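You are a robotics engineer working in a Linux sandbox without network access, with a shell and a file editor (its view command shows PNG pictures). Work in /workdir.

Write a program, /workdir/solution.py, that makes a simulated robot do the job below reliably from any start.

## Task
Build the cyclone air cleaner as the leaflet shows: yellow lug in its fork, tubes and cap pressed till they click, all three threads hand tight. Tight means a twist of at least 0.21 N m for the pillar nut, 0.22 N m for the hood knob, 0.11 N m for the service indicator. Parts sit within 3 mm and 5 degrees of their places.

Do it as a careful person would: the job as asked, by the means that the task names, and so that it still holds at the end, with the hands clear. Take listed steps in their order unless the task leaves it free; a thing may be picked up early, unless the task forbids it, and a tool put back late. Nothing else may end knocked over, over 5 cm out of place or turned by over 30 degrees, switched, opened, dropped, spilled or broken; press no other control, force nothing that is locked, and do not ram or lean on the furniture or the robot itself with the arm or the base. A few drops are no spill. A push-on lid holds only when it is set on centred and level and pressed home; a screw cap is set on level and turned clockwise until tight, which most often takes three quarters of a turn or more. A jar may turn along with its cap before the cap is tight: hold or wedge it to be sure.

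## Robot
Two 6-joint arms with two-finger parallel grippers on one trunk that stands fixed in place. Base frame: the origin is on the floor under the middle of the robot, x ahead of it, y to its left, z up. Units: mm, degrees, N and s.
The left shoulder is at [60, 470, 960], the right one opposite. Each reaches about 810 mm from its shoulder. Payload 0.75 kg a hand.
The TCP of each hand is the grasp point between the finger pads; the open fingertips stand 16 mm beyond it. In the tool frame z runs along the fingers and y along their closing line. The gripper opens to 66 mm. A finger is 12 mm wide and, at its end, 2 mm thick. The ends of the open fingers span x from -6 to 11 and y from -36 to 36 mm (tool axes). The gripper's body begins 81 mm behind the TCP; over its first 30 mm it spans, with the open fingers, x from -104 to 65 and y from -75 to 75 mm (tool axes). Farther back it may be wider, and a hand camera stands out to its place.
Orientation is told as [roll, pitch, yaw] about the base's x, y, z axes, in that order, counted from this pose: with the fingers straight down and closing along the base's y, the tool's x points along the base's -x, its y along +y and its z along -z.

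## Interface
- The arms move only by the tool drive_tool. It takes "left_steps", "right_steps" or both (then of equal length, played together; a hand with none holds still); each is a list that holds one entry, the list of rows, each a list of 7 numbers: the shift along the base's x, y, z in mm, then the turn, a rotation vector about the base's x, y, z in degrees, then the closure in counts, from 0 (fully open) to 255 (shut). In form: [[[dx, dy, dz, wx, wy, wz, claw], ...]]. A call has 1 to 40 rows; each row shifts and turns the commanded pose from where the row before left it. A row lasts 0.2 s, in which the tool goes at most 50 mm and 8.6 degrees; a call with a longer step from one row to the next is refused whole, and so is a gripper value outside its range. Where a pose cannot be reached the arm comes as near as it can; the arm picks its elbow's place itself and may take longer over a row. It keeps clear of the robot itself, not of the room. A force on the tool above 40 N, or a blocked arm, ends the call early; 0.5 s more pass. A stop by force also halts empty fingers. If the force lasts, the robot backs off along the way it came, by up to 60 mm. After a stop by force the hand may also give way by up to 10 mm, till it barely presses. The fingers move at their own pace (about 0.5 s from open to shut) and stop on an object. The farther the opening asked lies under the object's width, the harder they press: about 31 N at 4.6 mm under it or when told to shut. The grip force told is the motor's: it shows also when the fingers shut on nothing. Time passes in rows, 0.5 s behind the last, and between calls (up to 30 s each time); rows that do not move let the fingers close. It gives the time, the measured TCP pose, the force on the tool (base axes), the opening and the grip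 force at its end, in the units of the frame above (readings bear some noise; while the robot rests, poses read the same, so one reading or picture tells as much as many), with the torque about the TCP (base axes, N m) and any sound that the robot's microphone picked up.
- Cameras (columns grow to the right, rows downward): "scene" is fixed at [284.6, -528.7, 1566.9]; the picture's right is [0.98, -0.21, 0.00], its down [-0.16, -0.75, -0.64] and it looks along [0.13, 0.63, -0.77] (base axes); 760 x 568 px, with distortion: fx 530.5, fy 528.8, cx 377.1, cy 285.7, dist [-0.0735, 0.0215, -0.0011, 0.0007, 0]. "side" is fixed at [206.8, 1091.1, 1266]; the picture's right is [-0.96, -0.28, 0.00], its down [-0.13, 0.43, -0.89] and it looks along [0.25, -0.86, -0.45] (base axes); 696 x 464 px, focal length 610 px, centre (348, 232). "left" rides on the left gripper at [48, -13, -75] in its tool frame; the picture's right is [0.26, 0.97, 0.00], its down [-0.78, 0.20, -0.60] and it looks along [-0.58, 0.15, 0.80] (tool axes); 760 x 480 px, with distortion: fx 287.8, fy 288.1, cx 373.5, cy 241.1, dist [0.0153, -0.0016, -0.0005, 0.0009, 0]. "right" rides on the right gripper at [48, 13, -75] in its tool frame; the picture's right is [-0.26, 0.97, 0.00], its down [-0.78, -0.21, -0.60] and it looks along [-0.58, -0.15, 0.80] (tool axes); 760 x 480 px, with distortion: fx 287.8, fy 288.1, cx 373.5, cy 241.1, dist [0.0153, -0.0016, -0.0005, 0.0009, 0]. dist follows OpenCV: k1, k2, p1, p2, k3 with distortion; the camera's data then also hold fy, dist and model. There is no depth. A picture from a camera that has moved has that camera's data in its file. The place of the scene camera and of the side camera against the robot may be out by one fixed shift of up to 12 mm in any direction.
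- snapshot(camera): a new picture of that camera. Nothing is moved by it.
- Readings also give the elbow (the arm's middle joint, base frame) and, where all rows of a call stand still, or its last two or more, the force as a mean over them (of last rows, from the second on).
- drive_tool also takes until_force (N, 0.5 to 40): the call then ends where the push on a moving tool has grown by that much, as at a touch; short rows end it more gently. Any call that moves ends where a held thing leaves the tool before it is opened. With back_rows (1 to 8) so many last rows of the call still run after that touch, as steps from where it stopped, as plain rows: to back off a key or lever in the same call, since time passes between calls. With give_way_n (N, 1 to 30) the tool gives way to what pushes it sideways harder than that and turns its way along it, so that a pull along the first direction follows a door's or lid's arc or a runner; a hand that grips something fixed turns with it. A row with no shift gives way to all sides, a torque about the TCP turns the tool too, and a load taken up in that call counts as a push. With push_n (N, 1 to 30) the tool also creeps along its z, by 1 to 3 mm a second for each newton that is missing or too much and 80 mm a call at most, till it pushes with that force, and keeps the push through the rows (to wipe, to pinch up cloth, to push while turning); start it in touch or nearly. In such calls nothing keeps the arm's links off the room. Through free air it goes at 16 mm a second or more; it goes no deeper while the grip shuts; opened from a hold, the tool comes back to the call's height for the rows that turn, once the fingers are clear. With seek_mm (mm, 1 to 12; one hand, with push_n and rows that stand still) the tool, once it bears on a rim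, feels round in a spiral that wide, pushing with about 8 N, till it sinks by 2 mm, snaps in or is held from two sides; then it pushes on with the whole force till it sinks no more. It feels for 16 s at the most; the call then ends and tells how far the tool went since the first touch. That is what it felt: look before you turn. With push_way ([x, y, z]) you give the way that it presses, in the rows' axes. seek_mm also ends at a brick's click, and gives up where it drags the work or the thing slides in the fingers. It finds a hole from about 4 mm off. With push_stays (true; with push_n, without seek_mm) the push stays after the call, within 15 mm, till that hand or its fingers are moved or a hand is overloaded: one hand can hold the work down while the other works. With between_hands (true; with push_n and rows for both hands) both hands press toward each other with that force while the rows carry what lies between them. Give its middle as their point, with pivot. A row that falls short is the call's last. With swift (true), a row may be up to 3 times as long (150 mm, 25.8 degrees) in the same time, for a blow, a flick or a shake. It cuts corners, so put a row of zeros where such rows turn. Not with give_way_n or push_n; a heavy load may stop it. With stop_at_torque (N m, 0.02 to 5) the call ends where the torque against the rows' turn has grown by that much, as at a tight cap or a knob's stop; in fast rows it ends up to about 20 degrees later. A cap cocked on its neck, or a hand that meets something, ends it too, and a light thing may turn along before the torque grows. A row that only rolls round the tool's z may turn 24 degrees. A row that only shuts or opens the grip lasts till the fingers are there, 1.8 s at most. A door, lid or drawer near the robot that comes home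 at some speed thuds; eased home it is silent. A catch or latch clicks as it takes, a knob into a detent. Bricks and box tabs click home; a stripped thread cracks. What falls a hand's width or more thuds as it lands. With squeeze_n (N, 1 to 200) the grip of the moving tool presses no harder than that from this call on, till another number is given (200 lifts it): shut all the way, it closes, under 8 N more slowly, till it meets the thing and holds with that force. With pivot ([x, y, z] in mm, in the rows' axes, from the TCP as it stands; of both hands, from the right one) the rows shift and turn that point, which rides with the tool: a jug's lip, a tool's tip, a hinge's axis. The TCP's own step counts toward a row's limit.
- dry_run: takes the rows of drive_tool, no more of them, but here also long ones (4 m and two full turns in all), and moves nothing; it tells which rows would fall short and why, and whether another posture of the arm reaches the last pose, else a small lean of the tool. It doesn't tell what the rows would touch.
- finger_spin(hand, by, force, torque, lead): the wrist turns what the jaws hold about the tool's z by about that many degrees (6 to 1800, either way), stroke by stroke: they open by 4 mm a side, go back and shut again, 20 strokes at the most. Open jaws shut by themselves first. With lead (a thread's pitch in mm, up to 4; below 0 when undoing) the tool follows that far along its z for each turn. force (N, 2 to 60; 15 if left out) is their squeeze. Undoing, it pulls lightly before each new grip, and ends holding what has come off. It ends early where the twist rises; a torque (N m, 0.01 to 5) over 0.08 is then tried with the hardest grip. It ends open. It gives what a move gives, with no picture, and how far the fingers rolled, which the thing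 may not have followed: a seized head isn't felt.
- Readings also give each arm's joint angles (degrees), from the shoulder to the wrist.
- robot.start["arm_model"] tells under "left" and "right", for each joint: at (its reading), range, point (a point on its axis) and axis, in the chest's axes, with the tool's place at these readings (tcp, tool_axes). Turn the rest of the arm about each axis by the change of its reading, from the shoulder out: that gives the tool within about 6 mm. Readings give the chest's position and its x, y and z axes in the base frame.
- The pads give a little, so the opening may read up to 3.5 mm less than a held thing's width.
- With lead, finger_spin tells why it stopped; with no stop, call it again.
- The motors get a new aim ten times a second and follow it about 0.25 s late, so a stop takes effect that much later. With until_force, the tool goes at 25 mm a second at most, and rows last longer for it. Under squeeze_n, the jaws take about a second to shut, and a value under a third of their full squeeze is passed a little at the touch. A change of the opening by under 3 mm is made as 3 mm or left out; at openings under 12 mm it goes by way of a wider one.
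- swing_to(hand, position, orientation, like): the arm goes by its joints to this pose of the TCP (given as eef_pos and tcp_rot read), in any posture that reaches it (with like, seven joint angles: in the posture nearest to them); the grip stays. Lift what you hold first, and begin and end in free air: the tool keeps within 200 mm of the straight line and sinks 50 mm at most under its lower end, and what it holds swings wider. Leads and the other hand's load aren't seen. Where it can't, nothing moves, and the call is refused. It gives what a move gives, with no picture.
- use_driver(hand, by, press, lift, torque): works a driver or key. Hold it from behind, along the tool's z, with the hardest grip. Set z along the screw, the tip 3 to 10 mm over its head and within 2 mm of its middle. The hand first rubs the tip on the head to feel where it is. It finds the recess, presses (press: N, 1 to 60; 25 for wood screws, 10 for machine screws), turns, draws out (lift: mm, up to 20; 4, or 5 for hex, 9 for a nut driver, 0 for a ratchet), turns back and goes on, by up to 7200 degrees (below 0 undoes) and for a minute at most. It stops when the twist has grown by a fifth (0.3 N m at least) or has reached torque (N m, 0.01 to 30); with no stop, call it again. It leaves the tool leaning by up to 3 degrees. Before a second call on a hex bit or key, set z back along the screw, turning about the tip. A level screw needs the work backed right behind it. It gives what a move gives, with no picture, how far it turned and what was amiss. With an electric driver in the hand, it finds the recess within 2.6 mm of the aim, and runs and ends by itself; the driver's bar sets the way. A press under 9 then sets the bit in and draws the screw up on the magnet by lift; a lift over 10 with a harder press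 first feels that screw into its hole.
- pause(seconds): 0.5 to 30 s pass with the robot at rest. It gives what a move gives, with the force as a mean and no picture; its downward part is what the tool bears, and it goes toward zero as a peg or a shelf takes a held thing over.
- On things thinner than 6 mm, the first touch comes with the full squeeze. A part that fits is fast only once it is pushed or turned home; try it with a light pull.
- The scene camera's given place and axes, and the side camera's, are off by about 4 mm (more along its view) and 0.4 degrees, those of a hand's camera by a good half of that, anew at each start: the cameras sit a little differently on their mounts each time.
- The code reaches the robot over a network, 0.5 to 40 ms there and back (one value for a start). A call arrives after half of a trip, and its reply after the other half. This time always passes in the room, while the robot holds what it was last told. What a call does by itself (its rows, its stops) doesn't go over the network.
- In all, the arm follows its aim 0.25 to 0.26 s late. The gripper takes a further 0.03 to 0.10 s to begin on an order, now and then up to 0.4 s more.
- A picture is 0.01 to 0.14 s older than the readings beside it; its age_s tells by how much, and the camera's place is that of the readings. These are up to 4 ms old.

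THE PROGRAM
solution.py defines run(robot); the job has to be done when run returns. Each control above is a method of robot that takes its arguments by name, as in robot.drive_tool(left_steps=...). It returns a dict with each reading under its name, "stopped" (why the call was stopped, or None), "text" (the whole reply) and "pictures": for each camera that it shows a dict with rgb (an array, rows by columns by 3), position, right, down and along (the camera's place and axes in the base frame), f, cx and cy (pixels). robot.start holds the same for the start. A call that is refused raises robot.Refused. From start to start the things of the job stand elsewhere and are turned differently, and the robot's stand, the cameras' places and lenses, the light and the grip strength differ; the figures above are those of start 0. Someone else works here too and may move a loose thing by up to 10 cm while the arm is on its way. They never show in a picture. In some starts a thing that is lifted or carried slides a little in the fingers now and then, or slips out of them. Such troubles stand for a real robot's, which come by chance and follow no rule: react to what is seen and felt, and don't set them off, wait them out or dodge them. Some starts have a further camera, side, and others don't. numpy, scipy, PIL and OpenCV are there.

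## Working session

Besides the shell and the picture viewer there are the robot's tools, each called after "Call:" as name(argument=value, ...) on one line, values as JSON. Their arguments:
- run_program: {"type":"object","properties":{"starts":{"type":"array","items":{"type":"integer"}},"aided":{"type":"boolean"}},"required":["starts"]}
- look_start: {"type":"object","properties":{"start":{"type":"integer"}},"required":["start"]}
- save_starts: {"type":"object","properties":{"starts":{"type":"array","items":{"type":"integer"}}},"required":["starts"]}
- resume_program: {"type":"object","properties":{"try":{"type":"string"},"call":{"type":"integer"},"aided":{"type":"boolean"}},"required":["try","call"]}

Start 0 reads:
time: 0.0
left_eef_pos: [341.6, 240.5, 1091.1]
left_tcp_rot: [0.4, 0.7, -0.1]
left_wrist_force: [-0.6, 1.0, -0.1]
left_moment: [0.0, 0.0, 0.02]
left_finger_gap: 66.0
left_grasp_force: 0.0
left_joint angles: [39.1, 1.6, 0.0, 82.1, 0.1, 97.1, 39.0]
left_elbow: [112.8, 427.1, 1258.0]
right_eef_pos: [273.9, -89.7, 1067.4]
right_tcp_rot: [-0.8, 0.4, 0.3]
right_wrist_force: [-0.4, 0.6, 0.7]
right_moment: [0.01, -0.02, 0.01]
right_finger_gap: 66.0
right_grasp_force: 0.0
right_joint angles: [60.6, 16.4, 0.0, 66.6, 0.0, 97.9, 60.3]
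right_elbow: [130.1, -346.0, 1230.7]
chest position: [0.1, 0.1, 960.0]
chest axes: [[1.0, 0.0, 0.0], [0.0, 1.0, 0.0], [0.0, 0.0, 1.0]]
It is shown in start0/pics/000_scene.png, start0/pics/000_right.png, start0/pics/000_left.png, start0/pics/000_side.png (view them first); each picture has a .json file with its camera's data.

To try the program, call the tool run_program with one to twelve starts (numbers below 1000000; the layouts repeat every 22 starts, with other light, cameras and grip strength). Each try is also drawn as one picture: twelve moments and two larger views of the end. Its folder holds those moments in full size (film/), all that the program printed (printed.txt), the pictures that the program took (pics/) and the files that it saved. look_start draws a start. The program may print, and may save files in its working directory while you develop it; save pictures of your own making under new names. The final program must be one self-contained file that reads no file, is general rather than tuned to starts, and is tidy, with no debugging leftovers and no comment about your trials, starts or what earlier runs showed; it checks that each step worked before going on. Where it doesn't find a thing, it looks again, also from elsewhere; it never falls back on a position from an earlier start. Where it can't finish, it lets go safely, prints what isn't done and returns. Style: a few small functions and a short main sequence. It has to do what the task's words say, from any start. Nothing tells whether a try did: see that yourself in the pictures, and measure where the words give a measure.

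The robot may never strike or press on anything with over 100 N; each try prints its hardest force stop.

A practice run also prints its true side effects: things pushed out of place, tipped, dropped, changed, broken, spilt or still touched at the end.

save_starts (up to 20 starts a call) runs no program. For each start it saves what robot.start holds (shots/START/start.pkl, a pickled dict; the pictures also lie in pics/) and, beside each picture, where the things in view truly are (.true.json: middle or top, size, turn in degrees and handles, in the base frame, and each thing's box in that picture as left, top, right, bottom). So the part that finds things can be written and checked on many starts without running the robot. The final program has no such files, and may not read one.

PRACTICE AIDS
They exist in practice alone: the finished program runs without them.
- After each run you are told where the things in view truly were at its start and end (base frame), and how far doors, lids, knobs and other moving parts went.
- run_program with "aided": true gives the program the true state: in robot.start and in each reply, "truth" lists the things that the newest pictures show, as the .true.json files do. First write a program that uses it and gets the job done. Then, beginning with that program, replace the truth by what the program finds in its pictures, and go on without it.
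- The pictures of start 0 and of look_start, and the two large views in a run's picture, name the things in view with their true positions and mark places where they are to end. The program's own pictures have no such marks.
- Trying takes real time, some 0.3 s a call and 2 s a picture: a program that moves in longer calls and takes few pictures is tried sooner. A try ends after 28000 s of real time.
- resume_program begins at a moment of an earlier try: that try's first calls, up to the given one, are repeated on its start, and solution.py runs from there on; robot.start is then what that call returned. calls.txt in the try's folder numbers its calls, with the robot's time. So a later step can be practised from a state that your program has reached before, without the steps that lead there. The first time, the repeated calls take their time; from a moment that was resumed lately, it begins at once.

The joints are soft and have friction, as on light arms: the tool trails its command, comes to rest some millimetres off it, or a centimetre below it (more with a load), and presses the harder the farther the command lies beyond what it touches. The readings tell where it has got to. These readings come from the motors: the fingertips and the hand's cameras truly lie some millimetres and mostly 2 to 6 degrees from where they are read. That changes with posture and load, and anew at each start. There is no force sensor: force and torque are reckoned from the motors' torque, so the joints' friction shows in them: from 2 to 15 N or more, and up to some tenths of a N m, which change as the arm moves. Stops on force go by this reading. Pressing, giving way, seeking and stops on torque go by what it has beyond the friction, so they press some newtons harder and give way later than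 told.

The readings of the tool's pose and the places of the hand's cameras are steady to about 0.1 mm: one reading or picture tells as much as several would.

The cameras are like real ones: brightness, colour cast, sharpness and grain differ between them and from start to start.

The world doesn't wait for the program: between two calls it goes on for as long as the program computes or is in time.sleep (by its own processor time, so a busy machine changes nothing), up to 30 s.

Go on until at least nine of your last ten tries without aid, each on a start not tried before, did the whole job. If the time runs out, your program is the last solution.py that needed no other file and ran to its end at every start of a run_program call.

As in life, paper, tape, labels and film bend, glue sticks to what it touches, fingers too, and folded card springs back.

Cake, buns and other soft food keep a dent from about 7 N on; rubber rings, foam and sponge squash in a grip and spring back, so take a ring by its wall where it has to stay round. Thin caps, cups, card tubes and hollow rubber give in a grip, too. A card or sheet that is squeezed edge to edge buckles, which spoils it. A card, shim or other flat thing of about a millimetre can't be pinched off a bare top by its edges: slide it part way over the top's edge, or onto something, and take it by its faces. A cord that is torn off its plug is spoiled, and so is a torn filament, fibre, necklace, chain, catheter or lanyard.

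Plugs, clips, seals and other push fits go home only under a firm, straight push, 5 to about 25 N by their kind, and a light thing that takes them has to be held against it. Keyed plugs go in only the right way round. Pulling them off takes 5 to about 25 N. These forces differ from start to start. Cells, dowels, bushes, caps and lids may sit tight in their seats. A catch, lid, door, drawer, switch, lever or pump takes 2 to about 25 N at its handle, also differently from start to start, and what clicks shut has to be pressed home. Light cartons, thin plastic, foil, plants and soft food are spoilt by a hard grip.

```bash
cd /workdir; ls -laR . | head -50; cat start0/pics/*.json; nproc; free -g; python3 -c "import cv2, numpy, scipy; print(cv2.__version__, numpy.__version__, scipy.__version__)"
```

```text
.:
total 16
drwxr-xr-x  4 agent agent 4096 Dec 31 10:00 .
drwxr-xr-x 22 root  root  4096 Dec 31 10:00 ..
drwxr-xr-x  2 agent agent 4096 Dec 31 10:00 pics
drwxr-xr-x  3 agent agent 4096 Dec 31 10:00 start0

./pics:
total 8
drwxr-xr-x 2 agent agent 4096 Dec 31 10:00 .
drwxr-xr-x 4 agent agent 4096 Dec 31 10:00 ..

./start0:
total 12
drwxr-xr-x 3 agent agent 4096 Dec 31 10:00 .
drwxr-xr-x 4 agent agent 4096 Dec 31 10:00 ..
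drwxr-xr-x 2 agent agent 4096 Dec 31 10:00 pics

./start0/pics:
total 2164
drwxr-xr-x 2 agent agent   4096 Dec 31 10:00 .
drwxr-xr-x 3 agent agent   4096 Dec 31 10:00 ..
-rw-r--r-- 1 agent agent    274 Jan  1  1970 000_left.json
-rw-r--r-- 1 agent agent 510118 Jan  1  1970 000_left.png
-rw-r--r-- 1 agent agent    276 Jan  1  1970 000_right.json
-rw-r--r-- 1 agent agent 586561 Jan  1  1970 000_right.png
-rw-r--r-- 1 agent agent    276 Jan  1  1970 000_scene.json
-rw-r--r-- 1 agent agent 573722 Jan  1  1970 000_scene.png
-rw-r--r-- 1 agent agent    195 Jan  1  1970 000_side.json
-rw-r--r-- 1 agent agent 510336 Jan  1  1970 000_side.png
{"position": [294.9, 226.7, 1166.7], "right": [-0.2531, 0.9674, 0.0124], "down": [0.7839, 0.1975, 0.5886], "along": [0.567, 0.1587, -0.8083], "f": 287.8, "cx": 373.5, "cy": 241.1, "fy": 288.1, "dist": [0.0153, -0.0016, -0.0005, 0.0009, 0], "model": "radial", "age_s": 0.052}{"position": [226.2, -76.2, 1143.5], "right": [0.2515, 0.9678, -0.0141], "down": [0.7814, -0.1944, 0.593], "along": [0.5712, -0.1603, -0.8051], "f": 287.8, "cx": 373.5, "cy": 241.1, "fy": 288.1, "dist": [0.0153, -0.0016, -0.0005, 0.0009, 0], "model": "radial", "age_s": 0.044}{"position": [284.6, -528.7, 1566.9], "right": [0.9786, -0.2059, 0.0], "down": [-0.1578, -0.7501, -0.6422], "along": [0.1322, 0.6284, -0.7666], "f": 530.5, "cx": 377.1, "cy": 285.7, "fy": 528.8, "dist": [-0.0735, 0.0215, -0.0011, 0.0007, 0], "model": "radial", "age_s": 0.073}{"position": [206.8, 1091.1, 1266.0], "right": [-0.959, -0.2834, 0.0], "down": [-0.1281, 0.4334, -0.892], "along": [0.2528, -0.8555, -0.452], "f": 610.0, "cx": 348.0, "cy": 232.0, "age_s": 0.071}2
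               total        used        free      shared  buff/cache   available
Mem:               3           0           3           0           0           3
Swap:              0           0           0
4.12.0 2.3.5 1.16.1
```

View /workdir/start0/pics/000_scene.png

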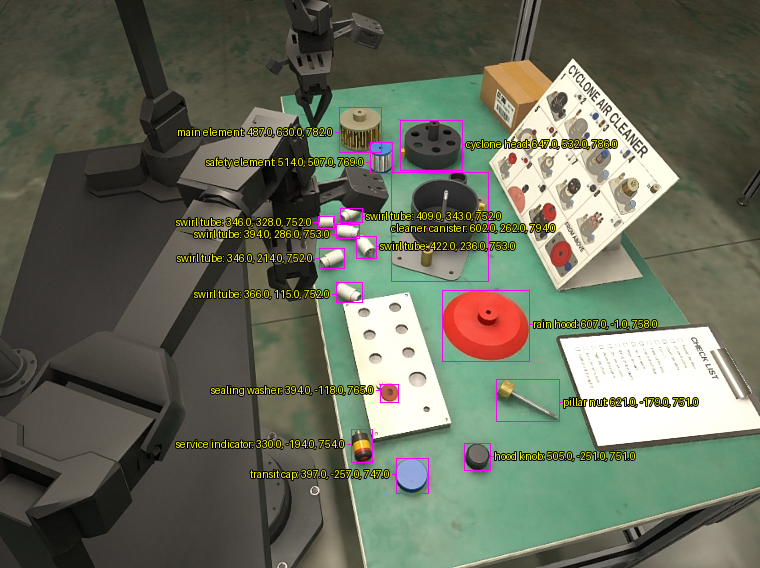

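View /workdir/start0/pics/000_right.png

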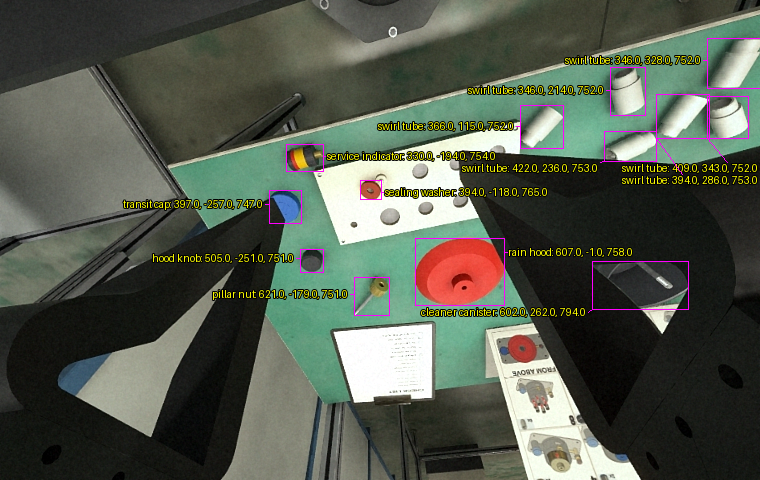

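View /workdir/start0/pics/000_left.png

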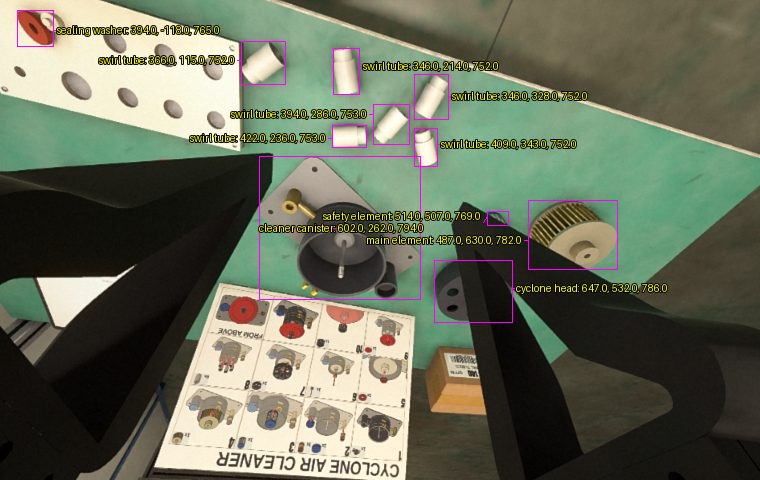

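View /workdir/start0/pics/000_side.png

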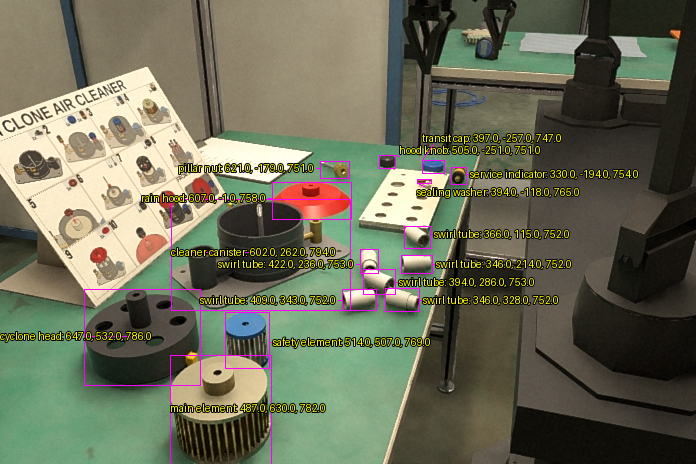

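Call:
save_starts(starts=[0,1,2,3,4,5,6,7,8,9,10,11,12,13,14,15,16,17,18,19])

```text
shots/0: start.pkl, pics/000_scene.true.json, pics/000_right.true.json, pics/000_left.true.json, pics/000_side.true.json
shots/1: start.pkl, pics/000_scene.true.json, pics/000_right.true.json, pics/000_left.true.json, pics/000_side.true.json
shots/2: start.pkl, pics/000_scene.true.json, pics/000_right.true.json, pics/000_left.true.json, pics/000_side.true.json
shots/3: start.pkl, pics/000_scene.true.json, pics/000_right.true.json, pics/000_left.true.json, pics/000_side.true.json
shots/4: start.pkl, pics/000_scene.true.json, pics/000_right.true.json, pics/000_left.true.json, pics/000_side.true.json
shots/5: start.pkl, pics/000_scene.true.json, pics/000_right.true.json, pics/000_left.true.json, pics/000_side.true.json
shots/6: start.pkl, pics/000_scene.true.json, pics/000_right.true.json, pics/000_left.true.json, pics/000_side.true.json
shots/7: start.pkl, pics/000_scene.true.json, pics/000_right.true.json, pics/000_left.true.json, pics/000_side.true.json
shots/8: start.pkl, pics/000_scene.true.json, pics/000_right.true.json, pics/000_left.true.json, pics/000_side.true.json
shots/9: start.pkl, pics/000_scene.true.json, pics/000_right.true.json, pics/000_left.true.json, pics/000_side.true.json
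shots/10: start.pkl, pics/000_scene.true.json, pics/000_right.true.json, pics/000_left.true.json, pics/000_side.true.json
shots/11: start.pkl, pics/000_scene.true.json, pics/000_right.true.json, pics/000_left.true.json, pics/000_side.true.json
shots/12: start.pkl, pics/000_scene.true.json, pics/000_right.true.json, pics/000_left.true.json, pics/000_side.true.json
shots/13: start.pkl, pics/000_scene.true.json, pics/000_right.true.json, pics/000_left.true.json, pics/000_side.true.json
shots/14: start.pkl, pics/000_scene.true.json, pics/000_right.true.json, pics/000_left.true.json, pics/000_side.true.json
shots/15: start.pkl, pics/000_scene.true.json, pics/000_right.true.json, pics/000_left.true.json, pics/000_side.true.json
shots/16: start.pkl, pics/000_scene.true.json, pics/000_right.true.json, pics/000_left.true.json, pics/000_side.true.json
shots/17: start.pkl, pics/000_scene.true.json, pics/000_right.true.json, pics/000_left.true.json, pics/000_side.true.json
shots/18: start.pkl, pics/000_scene.true.json, pics/000_right.true.json, pics/000_left.true.json, pics/000_side.true.json
shots/19: start.pkl, pics/000_scene.true.json, pics/000_right.true.json, pics/000_left.true.json, pics/000_side.true.json
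```

```bash
cd /workdir; ls -R shots | head -40; cat shots/0/pics/*scene.true.json
```

```text
shots:
0
1
10
11
12
13
14
15
16
17
18
19
2
3
4
5
6
7
8
9

shots/0:
pics
start.pkl

shots/0/pics:
000_left.json
000_left.png
000_left.true.json
000_right.json
000_right.png
000_right.true.json
000_scene.json
000_scene.png
000_scene.true.json
000_side.json
000_side.png
000_side.true.json

{"time_s": 0.0, "things": [{"name": "cleaner canister", "centre": [602.0, 262.0, 794.0], "size": [280.0, 156.0, 108.0], "yaw": 57.0, "tilt": 0, "foot_top_z": [740.0, 848.0], "box": [391, 172, 488, 281]}, {"name": "safety element", "centre": [514.0, 507.0, 769.0], "size": [52.0, 52.0, 58.0], "yaw": -169.0, "tilt": 0, "foot_top_z": [740.0, 798.0], "box": [370, 142, 392, 173]}, {"name": "main element", "centre": [487.0, 630.0, 782.0], "size": [104.0, 104.0, 84.0], "yaw": 91.0, "tilt": 0, "foot_top_z": [740.0, 824.0], "box": [339, 107, 381, 152]}, {"name": "sealing washer", "centre": [394.0, -118.0, 765.0], "size": [30.0, 30.0, 5.0], "yaw": -81.0, "tilt": 17, "foot_top_z": [756.0, 773.0], "box": [380, 384, 398, 402]}, {"name": "cyclone head", "centre": [647.0, 532.0, 786.0], "size": [140.0, 150.0, 92.0], "yaw": -97.0, "tilt": 0, "foot_top_z": [740.0, 832.0], "box": [400, 120, 462, 170]}, {"name": "rain hood", "centre": [607.0, -1.0, 758.0], "size": [164.0, 164.0, 36.0], "yaw": -87.0, "tilt": 0, "foot_top_z": [740.0, 776.0], "box": [442, 290, 529, 361]}, {"name": "pillar nut", "centre": [621.0, -179.0, 751.0], "size": [30.0, 30.0, 107.0], "yaw": -130.0, "tilt": 97, "foot_top_z": [725.0, 776.0], "box": [496, 379, 559, 421]}, {"name": "hood knob", "centre": [505.0, -251.0, 751.0], "size": [36.0, 36.0, 22.0], "yaw": 6.0, "tilt": 0, "foot_top_z": [740.0, 762.0], "box": [464, 443, 490, 470]}, {"name": "service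 indicator", "centre": [330.0, -194.0, 754.0], "size": [28.0, 28.0, 47.0], "yaw": 91.0, "tilt": 90, "foot_top_z": [740.0, 768.0], "box": [351, 429, 372, 462]}, {"name": "transit cap", "centre": [397.0, -257.0, 747.0], "size": [49.0, 49.0, 15.0], "yaw": 86.0, "tilt": 0, "foot_top_z": [740.0, 755.0], "box": [396, 458, 428, 493]}, {"name": "swirl tube", "centre": [346.0, 214.0, 752.0], "size": [27.0, 27.0, 46.0], "yaw": -68.0, "tilt": 90, "foot_top_z": [735.0, 770.0], "box": [319, 248, 344, 268]}, {"name": "swirl tube", "centre": [409.0, 343.0, 752.0], "size": [27.0, 27.0, 46.0], "yaw": -57.0, "tilt": 90, "foot_top_z": [735.0, 770.0], "box": [340, 208, 362, 222]}, {"name": "swirl tube", "centre": [366.0, 115.0, 752.0], "size": [27.0, 27.0, 46.0], "yaw": 45.0, "tilt": 90, "foot_top_z": [735.0, 770.0], "box": [336, 282, 362, 302]}, {"name": "swirl tube", "centre": [346.0, 328.0, 752.0], "size": [27.0, 27.0, 46.0], "yaw": -101.0, "tilt": 90, "foot_top_z": [735.0, 770.0], "box": [318, 216, 334, 228]}, {"name": "swirl tube", "centre": [422.0, 236.0, 753.0], "size": [27.0, 27.0, 46.0], "yaw": 178.0, "tilt": 90, "foot_top_z": [740.0, 767.0], "box": [356, 236, 376, 258]}, {"name": "swirl tube", "centre": [394.0, 286.0, 753.0], "size": [27.0, 27.0, 46.0], "yaw": 44.0, "tilt": 90, "foot_top_z": [740.0, 767.0], "box": [336, 224, 359, 238]}]}
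```

```bash
cd /workdir; python3 -c "
import pickle, pprint
s=pickle.load(open('shots/0/start.pkl','rb'))
for k,v in s.items():
    if k=='pictures':
        for c,p in v.items(): print(c,{a:(b if a!='rgb' else b.shape) for a,b in p.items()})
    else: print(k); pprint.pprint(v,width=200)
"
python3 -c "
import json,glob
for i in range(20):
    seen={}
    for f in sorted(glob.glob(f'shots/{i}/pics/*.true.json')):
        for t in json.load(open(f))['things']:
            seen[(t['name'],tuple(t['centre']))]=t
    print('---',i,len(seen), len(json.load(open(f'shots/{i}/pics/000_scene.true.json'))['things']))
    if i<5:
      for k,t in sorted(seen.items()): print(t['name'],t['centre'],t['size'],t['yaw'],t['tilt'])
"
```

```text
stopped
None
text
('time: 0.0\n'
 'left_eef_pos: [341.6, 240.5, 1091.1]\n'
 'left_tcp_rot: [0.4, 0.7, -0.1]\n'
 'left_wrist_force: [-0.6, 1.0, -0.1]\n'
 'left_moment: [0.0, 0.0, 0.02]\n'
 'left_finger_gap: 66.0\n'
 'left_grasp_force: 0.0\n'
 'left_joint angles: [39.1, 1.6, 0.0, 82.1, 0.1, 97.1, 39.0]\n'
 'left_elbow: [112.8, 427.1, 1258.0]\n'
 'right_eef_pos: [273.9, -89.7, 1067.4]\n'
 'right_tcp_rot: [-0.8, 0.4, 0.3]\n'
 'right_wrist_force: [-0.4, 0.6, 0.7]\n'
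 'right_moment: [0.01, -0.02, 0.01]\n'
 'right_finger_gap: 66.0\n'
 'right_grasp_force: 0.0\n'
 'right_joint angles: [60.6, 16.4, 0.0, 66.6, 0.0, 97.9, 60.3]\n'
 'right_elbow: [130.1, -346.0, 1230.7]\n'
 'chest position: [0.1, 0.1, 960.0]\n'
 'chest axes: [[1.0, 0.0, 0.0], [0.0, 1.0, 0.0], [0.0, 0.0, 1.0]]')
time
0.0
left_eef_pos
[341.6, 240.5, 1091.1]
left_tcp_rot
[0.4, 0.7, -0.1]
left_wrist_force
[-0.6, 1.0, -0.1]
left_moment
[0.0, 0.0, 0.02]
left_finger_gap
66.0
left_grasp_force
0.0
left_joint angles
[39.1, 1.6, 0.0, 82.1, 0.1, 97.1, 39.0]
left_elbow
[112.8, 427.1, 1258.0]
right_eef_pos
[273.9, -89.7, 1067.4]
right_tcp_rot
[-0.8, 0.4, 0.3]
right_wrist_force
[-0.4, 0.6, 0.7]
right_moment
[0.01, -0.02, 0.01]
right_finger_gap
66.0
right_grasp_force
0.0
right_joint angles
[60.6, 16.4, 0.0, 66.6, 0.0, 97.9, 60.3]
right_elbow
[130.1, -346.0, 1230.7]
chest position
[0.1, 0.1, 960.0]
chest axes
[[1.0, 0.0, 0.0], [0.0, 1.0, 0.0], [0.0, 0.0, 1.0]]
scene {'position': array([ 284.6, -528.7, 1566.9]), 'right': array([ 0.9786, -0.2059,  0.    ]), 'down': array([-0.1578, -0.7501, -0.6422]), 'along': array([ 0.1322,  0.6284, -0.7666]), 'f': 530.5, 'cx': 377.1, 'cy': 285.7, 'fy': 528.8, 'dist': array([-0.0735,  0.0215, -0.0011,  0.0007,  0.    ]), 'model': 'radial', 'age_s': 0.073, 'rgb': (568, 760, 3)}
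right {'position': array([ 226.2,  -76.2, 1143.5]), 'right': array([ 0.2515,  0.9678, -0.0141]), 'down': array([ 0.7814, -0.1944,  0.593 ]), 'along': array([ 0.5712, -0.1603, -0.8051]), 'f': 287.8, 'cx': 373.5, 'cy': 241.1, 'fy': 288.1, 'dist': array([ 0.0153, -0.0016, -0.0005,  0.0009,  0.    ]), 'model': 'radial', 'age_s': 0.044, 'rgb': (480, 760, 3)}
left {'position': array([ 294.9,  226.7, 1166.7]), 'right': array([-0.2531,  0.9674,  0.0124]), 'down': array([0.7839, 0.1975, 0.5886]), 'along': array([ 0.567 ,  0.1587, -0.8083]), 'f': 287.8, 'cx': 373.5, 'cy': 241.1, 'fy': 288.1, 'dist': array([ 0.0153, -0.0016, -0.0005,  0.0009,  0.    ]), 'model': 'radial', 'age_s': 0.052, 'rgb': (480, 760, 3)}
side {'position': array([ 206.8, 1091.1, 1266. ]), 'right': array([-0.959 , -0.2834,  0.    ]), 'down': array([-0.1281,  0.4334, -0.892 ]), 'along': array([ 0.2528, -0.8555, -0.452 ]), 'f': 610.0, 'cx': 348.0, 'cy': 232.0, 'age_s': 0.071, 'rgb': (464, 696, 3)}
arm_model
{'left': {'at': [39.11, 1.61, 0.0, 82.13, 0.14, 97.14, 38.95],
          'axis': [[0.0, 0.0, -1.0], [0.6308, 0.776, 0.0], [0.0, 0.0, 0.0], [0.6308, 0.776, 0.0], [-0.7713, 0.627, -0.1091], [0.631, 0.7758, -0.0024], [0.0134, -0.0078, 0.9999]],
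          'point': [[60.0, 470.0, -48.0], [60.0, 470.0, 0.0], [60.0, 470.0, 0.0], [112.7, 427.1, 298.2], [267.0, 301.7, 320.0], [344.1, 239.0, 330.9], [342.7, 239.9, 226.2]],
          'range': [[-175.0, 175.0], [-104.0, 70.0], [0.0, 0.0], [2.0, 178.0], [-175.0, 175.0], [-105.0, 126.0], [-175.0, 175.0]],
          'slides': [False, False, False, False, False, False, False],
          'tcp': [341.5, 240.6, 131.2],
          'tool_axes': [[-0.9999, 0.0022, 0.0126], [0.0023, 1.0, 0.0078], [-0.0126, 0.0078, -0.9999]]},
 'right': {'at': [60.62, 16.41, 0.0, 66.6, 0.04, 97.92, 60.28],
           'axis': [[0.0, 0.0, 1.0], [-0.8714, 0.4906, 0.0], [0.0, 0.0, 0.0], [-0.8714, 0.4906, 0.0], [0.4869, 0.8649, 0.1217], [-0.8714, 0.4905, 0.0006], [-0.0086, -0.0139, -0.9999]],
           'point': [[60.0, -470.0, -48.1], [60.0, -470.0, 0.0], [60.0, -470.0, 0.0], [129.6, -346.4, 271.0], [227.0, -173.4, 295.3], [275.7, -86.9, 307.5], [274.8, -88.4, 202.7]],
           'range': [[-175.0, 175.0], [-104.0, 70.0], [0.0, 0.0], [2.0, 178.0], [-175.0, 175.0], [-105.0, 126.0], [-175.0, 175.0]],
           'slides': [False, False, False, False, False, False, False],
           'tcp': [274.1, -89.7, 107.7],
           'tool_axes': [[-1.0, -0.0051, 0.0078], [-0.0052, 0.9999, -0.0139], [-0.0078, -0.0139, -0.9999]]}}
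--- 0 16 16
cleaner canister [602.0, 262.0, 794.0] [280.0, 156.0, 108.0] 57.0 0
cyclone head [647.0, 532.0, 786.0] [140.0, 150.0, 92.0] -97.0 0
hood knob [505.0, -251.0, 751.0] [36.0, 36.0, 22.0] 6.0 0
main element [487.0, 630.0, 782.0] [104.0, 104.0, 84.0] 91.0 0
pillar nut [621.0, -179.0, 751.0] [30.0, 30.0, 107.0] -130.0 97
rain hood [607.0, -1.0, 758.0] [164.0, 164.0, 36.0] -87.0 0
safety element [514.0, 507.0, 769.0] [52.0, 52.0, 58.0] -169.0 0
sealing washer [394.0, -118.0, 765.0] [30.0, 30.0, 5.0] -81.0 17
service indicator [330.0, -194.0, 754.0] [28.0, 28.0, 47.0] 91.0 90
swirl tube [346.0, 214.0, 752.0] [27.0, 27.0, 46.0] -68.0 90
swirl tube [346.0, 328.0, 752.0] [27.0, 27.0, 46.0] -101.0 90
swirl tube [366.0, 115.0, 752.0] [27.0, 27.0, 46.0] 45.0 90
swirl tube [394.0, 286.0, 753.0] [27.0, 27.0, 46.0] 44.0 90
swirl tube [409.0, 343.0, 752.0] [27.0, 27.0, 46.0] -57.0 90
swirl tube [422.0, 236.0, 753.0] [27.0, 27.0, 46.0] 178.0 90
transit cap [397.0, -257.0, 747.0] [49.0, 49.0, 15.0] 86.0 0
--- 1 16 16
cleaner canister [533.0, 202.0, 794.0] [280.0, 156.0, 108.0] -91.0 0
cyclone head [639.0, 549.0, 786.0] [140.0, 150.0, 92.0] -129.0 0
hood knob [522.0, -271.0, 751.0] [36.0, 36.0, 22.0] 170.0 0
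main element [372.0, 235.0, 782.0] [104.0, 104.0, 84.0] 96.0 0
pillar nut [419.0, 118.0, 752.0] [30.0, 30.0, 107.0] -92.0 95
rain hood [615.0, -65.0, 758.0] [164.0, 164.0, 36.0] -90.0 0
safety element [373.0, 519.0, 769.0] [52.0, 52.0, 58.0] -161.0 0
sealing washer [423.0, -190.0, 760.0] [30.0, 30.0, 5.0] -67.0 0
service indicator [319.0, 38.0, 754.0] [28.0, 28.0, 47.0] 4.0 90
swirl tube [320.0, -10.0, 752.0] [27.0, 27.0, 46.0] -135.0 90
swirl tube [322.0, -82.0, 752.0] [27.0, 27.0, 46.0] -177.0 90
swirl tube [333.0, -274.0, 753.0] [27.0, 27.0, 46.0] 75.0 90
swirl tube [432.0, -297.0, 753.0] [27.0, 27.0, 46.0] 130.0 90
swirl tube [501.0, -37.0, 753.0] [27.0, 27.0, 46.0] 158.0 90
swirl tube [645.0, 92.0, 753.0] [27.0, 27.0, 46.0] -59.0 90
transit cap [641.0, -218.0, 747.0] [49.0, 49.0, 15.0] -35.0 0
--- 2 16 16
cleaner canister [577.0, 213.0, 794.0] [280.0, 156.0, 108.0] 169.0 0
cyclone head [614.0, 479.0, 786.0] [140.0, 150.0, 92.0] -64.0 0
hood knob [505.0, -313.0, 758.0] [36.0, 36.0, 22.0] -3.0 33
main element [412.0, 495.0, 782.0] [104.0, 104.0, 84.0] -103.0 0
pillar nut [331.0, -132.0, 750.0] [30.0, 30.0, 107.0] -142.0 97
rain hood [615.0, -65.0, 758.0] [164.0, 164.0, 36.0] -90.0 0
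safety element [336.0, 285.0, 769.0] [52.0, 52.0, 58.0] 165.0 0
sealing washer [383.0, -150.0, 768.0] [30.0, 30.0, 5.0] -90.0 0
service indicator [382.0, -38.0, 773.0] [28.0, 28.0, 47.0] -66.0 0
swirl tube [312.0, -245.0, 752.0] [27.0, 27.0, 46.0] 138.0 90
swirl tube [326.0, -21.0, 752.0] [27.0, 27.0, 46.0] 44.0 90
swirl tube [382.0, 144.0, 753.0] [27.0, 27.0, 46.0] 107.0 90
swirl tube [479.0, 63.0, 752.0] [27.0, 27.0, 46.0] 59.0 90
swirl tube [591.0, 76.0, 752.0] [27.0, 27.0, 46.0] -2.0 90
swirl tube [617.0, -187.0, 752.0] [27.0, 27.0, 46.0] -119.0 90
transit cap [535.0, -337.0, 747.0] [49.0, 49.0, 15.0] -175.0 0
--- 3 16 16
cleaner canister [621.0, 195.0, 794.0] [280.0, 156.0, 108.0] -88.0 0
cyclone head [636.0, 464.0, 786.0] [140.0, 150.0, 92.0] 85.0 0
hood knob [580.0, -301.0, 751.0] [36.0, 36.0, 22.0] 72.0 0
main element [441.0, 619.0, 782.0] [104.0, 104.0, 84.0] 173.0 0
pillar nut [502.0, -293.0, 751.0] [30.0, 30.0, 107.0] 2.0 97
rain hood [665.0, -65.0, 758.0] [164.0, 164.0, 36.0] -90.0 0
safety element [453.0, 316.0, 769.0] [52.0, 52.0, 58.0] -60.0 0
sealing washer [446.0, -90.0, 760.0] [30.0, 30.0, 5.0] -74.0 0
service indicator [497.0, -153.0, 773.0] [28.0, 28.0, 47.0] -13.0 0
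swirl tube [369.0, 86.0, 752.0] [27.0, 27.0, 46.0] 67.0 90
swirl tube [374.0, 18.0, 752.0] [27.0, 27.0, 46.0] -142.0 90
swirl tube [422.0, 127.0, 752.0] [27.0, 27.0, 46.0] 45.0 90
swirl tube [434.0, 189.0, 752.0] [27.0, 27.0, 46.0] -104.0 90
swirl tube [479.0, 134.0, 753.0] [27.0, 27.0, 46.0] -114.0 90
swirl tube [582.0, -5.0, 752.0] [27.0, 27.0, 46.0] -5.0 90
transit cap [659.0, -220.0, 747.0] [49.0, 49.0, 15.0] 31.0 0
--- 4 16 16
cleaner canister [556.0, 197.0, 794.0] [280.0, 156.0, 108.0] 135.0 0
cyclone head [638.0, 475.0, 786.0] [140.0, 150.0, 92.0] 167.0 0
hood knob [616.0, -298.0, 758.0] [36.0, 36.0, 22.0] -88.0 85
main element [427.0, 665.0, 782.0] [104.0, 104.0, 84.0] -97.0 0
pillar nut [329.0, -300.0, 749.0] [30.0, 30.0, 107.0] -92.0 99
rain hood [615.0, -65.0, 758.0] [164.0, 164.0, 36.0] -90.0 0
safety element [363.0, 512.0, 769.0] [52.0, 52.0, 58.0] -33.0 0
sealing washer [383.0, -150.0, 768.0] [30.0, 30.0, 5.0] -90.0 0
service indicator [317.0, -160.0, 754.0] [28.0, 28.0, 47.0] 178.0 90
swirl tube [310.0, 218.0, 752.0] [27.0, 27.0, 46.0] -177.0 90
swirl tube [315.0, 142.0, 753.0] [27.0, 27.0, 46.0] 27.0 90
swirl tube [352.0, 278.0, 752.0] [27.0, 27.0, 46.0] -115.0 90
swirl tube [385.0, -93.0, 773.0] [27.0, 27.0, 46.0] -112.0 0
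swirl tube [512.0, -166.0, 752.0] [27.0, 27.0, 46.0] -26.0 90
swirl tube [644.0, -185.0, 753.0] [27.0, 27.0, 46.0] -101.0 90
transit cap [565.0, -291.0, 747.0] [49.0, 49.0, 15.0] 11.0 0
--- 5 16 16
--- 6 16 16
--- 7 16 16
--- 8 16 16
--- 9 16 16
--- 10 16 16
--- 11 16 16
--- 12 16 16
--- 13 16 16
--- 14 16 16
--- 15 16 16
--- 16 16 16
--- 17 16 16
--- 18 16 16
--- 19 16 16
```

```bash
cd /workdir; mkdir -p v; python3 -c "
from PIL import Image
for k in range(2):
    im=Image.new('RGB',(760*2,568*2))
    for j in range(4):
        im.paste(Image.open(f'shots/{k*4+j+1}/pics/000_scene.png'),((j%2)*760,(j//2)*568))
    im.save(f'v/m{k}.png')
"
```

```text
(no output)
```

View /workdir/v/m0.png

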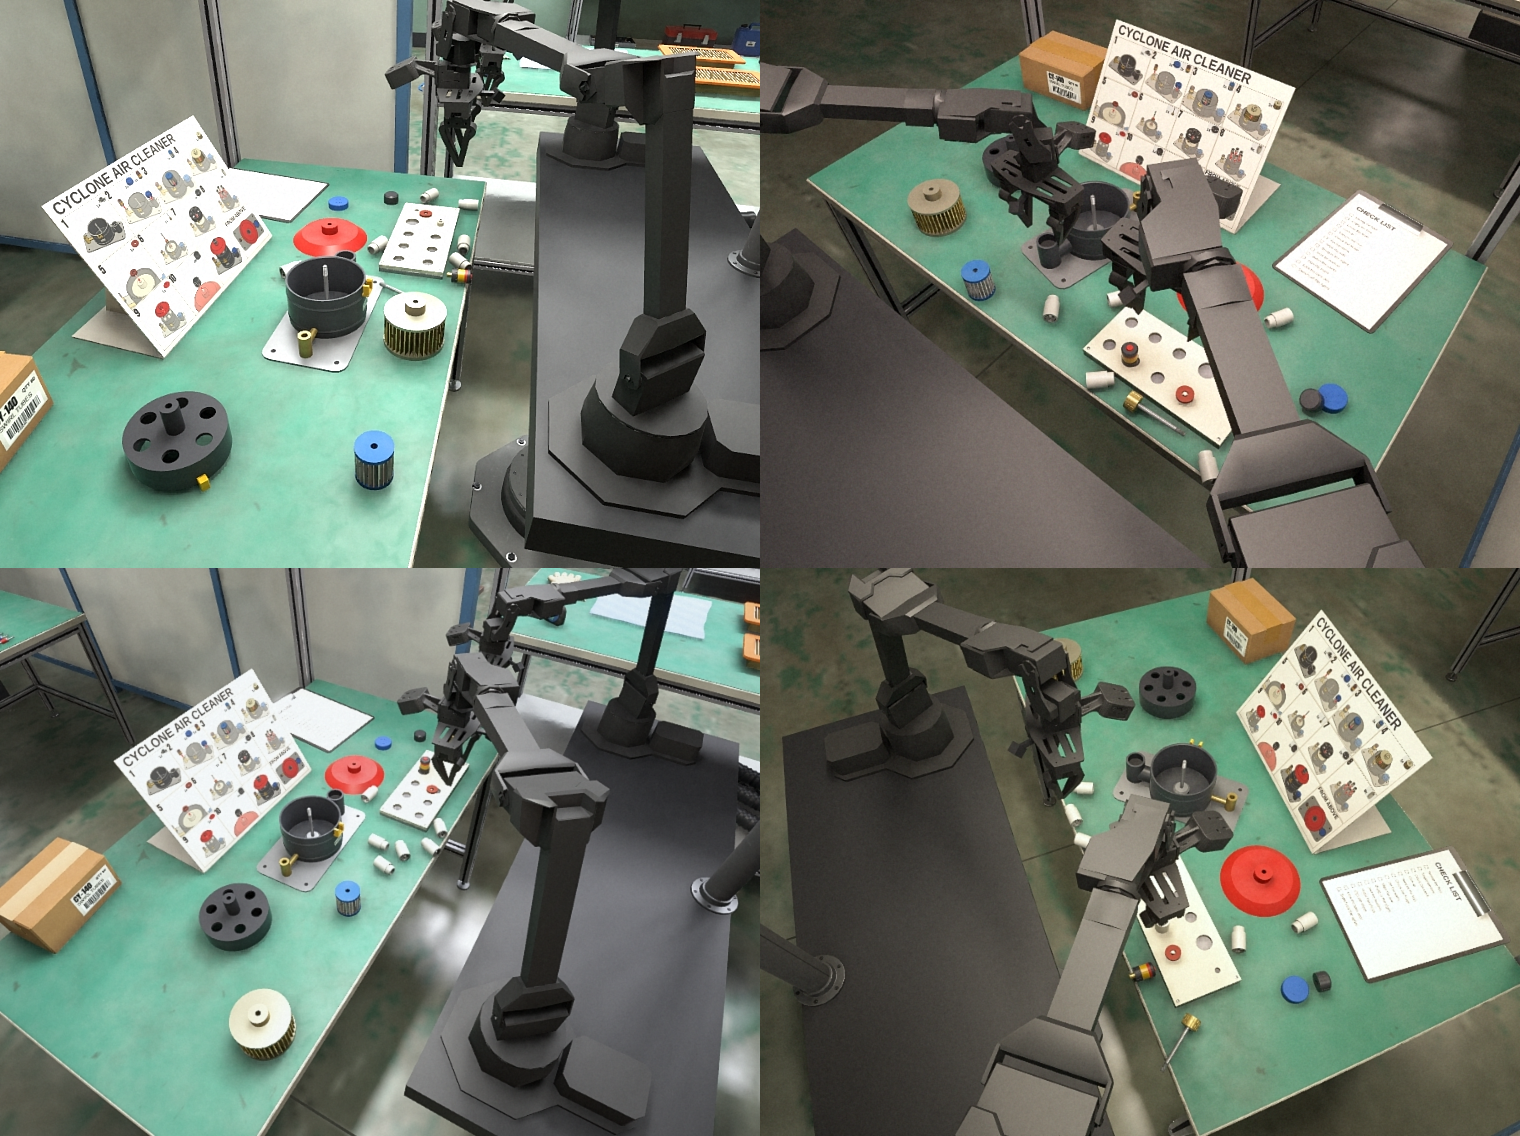

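Call:
save_starts(starts=[20,21,22,23,24,25,26,27,28,29,30,31,32,33,34,35,36,37,38,39])

```text
shots/20: start.pkl, pics/000_scene.true.json, pics/000_right.true.json, pics/000_left.true.json, pics/000_side.true.json
shots/21: start.pkl, pics/000_scene.true.json, pics/000_right.true.json, pics/000_left.true.json, pics/000_side.true.json
shots/22: start.pkl, pics/000_scene.true.json, pics/000_right.true.json, pics/000_left.true.json, pics/000_side.true.json
shots/23: start.pkl, pics/000_scene.true.json, pics/000_right.true.json, pics/000_left.true.json, pics/000_side.true.json
shots/24: start.pkl, pics/000_scene.true.json, pics/000_right.true.json, pics/000_left.true.json, pics/000_side.true.json
shots/25: start.pkl, pics/000_scene.true.json, pics/000_right.true.json, pics/000_left.true.json, pics/000_side.true.json
shots/26: start.pkl, pics/000_scene.true.json, pics/000_right.true.json, pics/000_left.true.json, pics/000_side.true.json
shots/27: start.pkl, pics/000_scene.true.json, pics/000_right.true.json, pics/000_left.true.json, pics/000_side.true.json
shots/28: start.pkl, pics/000_scene.true.json, pics/000_right.true.json, pics/000_left.true.json, pics/000_side.true.json
shots/29: start.pkl, pics/000_scene.true.json, pics/000_right.true.json, pics/000_left.true.json, pics/000_side.true.json
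shots/30: start.pkl, pics/000_scene.true.json, pics/000_right.true.json, pics/000_left.true.json, pics/000_side.true.json
shots/31: start.pkl, pics/000_scene.true.json, pics/000_right.true.json, pics/000_left.true.json, pics/000_side.true.json
shots/32: start.pkl, pics/000_scene.true.json, pics/000_right.true.json, pics/000_left.true.json, pics/000_side.true.json
shots/33: start.pkl, pics/000_scene.true.json, pics/000_right.true.json, pics/000_left.true.json, pics/000_side.true.json
shots/34: start.pkl, pics/000_scene.true.json, pics/000_right.true.json, pics/000_left.true.json, pics/000_side.true.json
shots/35: start.pkl, pics/000_scene.true.json, pics/000_right.true.json, pics/000_left.true.json, pics/000_side.true.json
shots/36: start.pkl, pics/000_scene.true.json, pics/000_right.true.json, pics/000_left.true.json, pics/000_side.true.json
shots/37: start.pkl, pics/000_scene.true.json, pics/000_right.true.json, pics/000_left.true.json, pics/000_side.true.json
shots/38: start.pkl, pics/000_scene.true.json, pics/000_right.true.json, pics/000_left.true.json, pics/000_side.true.json
shots/39: start.pkl, pics/000_scene.true.json, pics/000_right.true.json, pics/000_left.true.json, pics/000_side.true.json
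```

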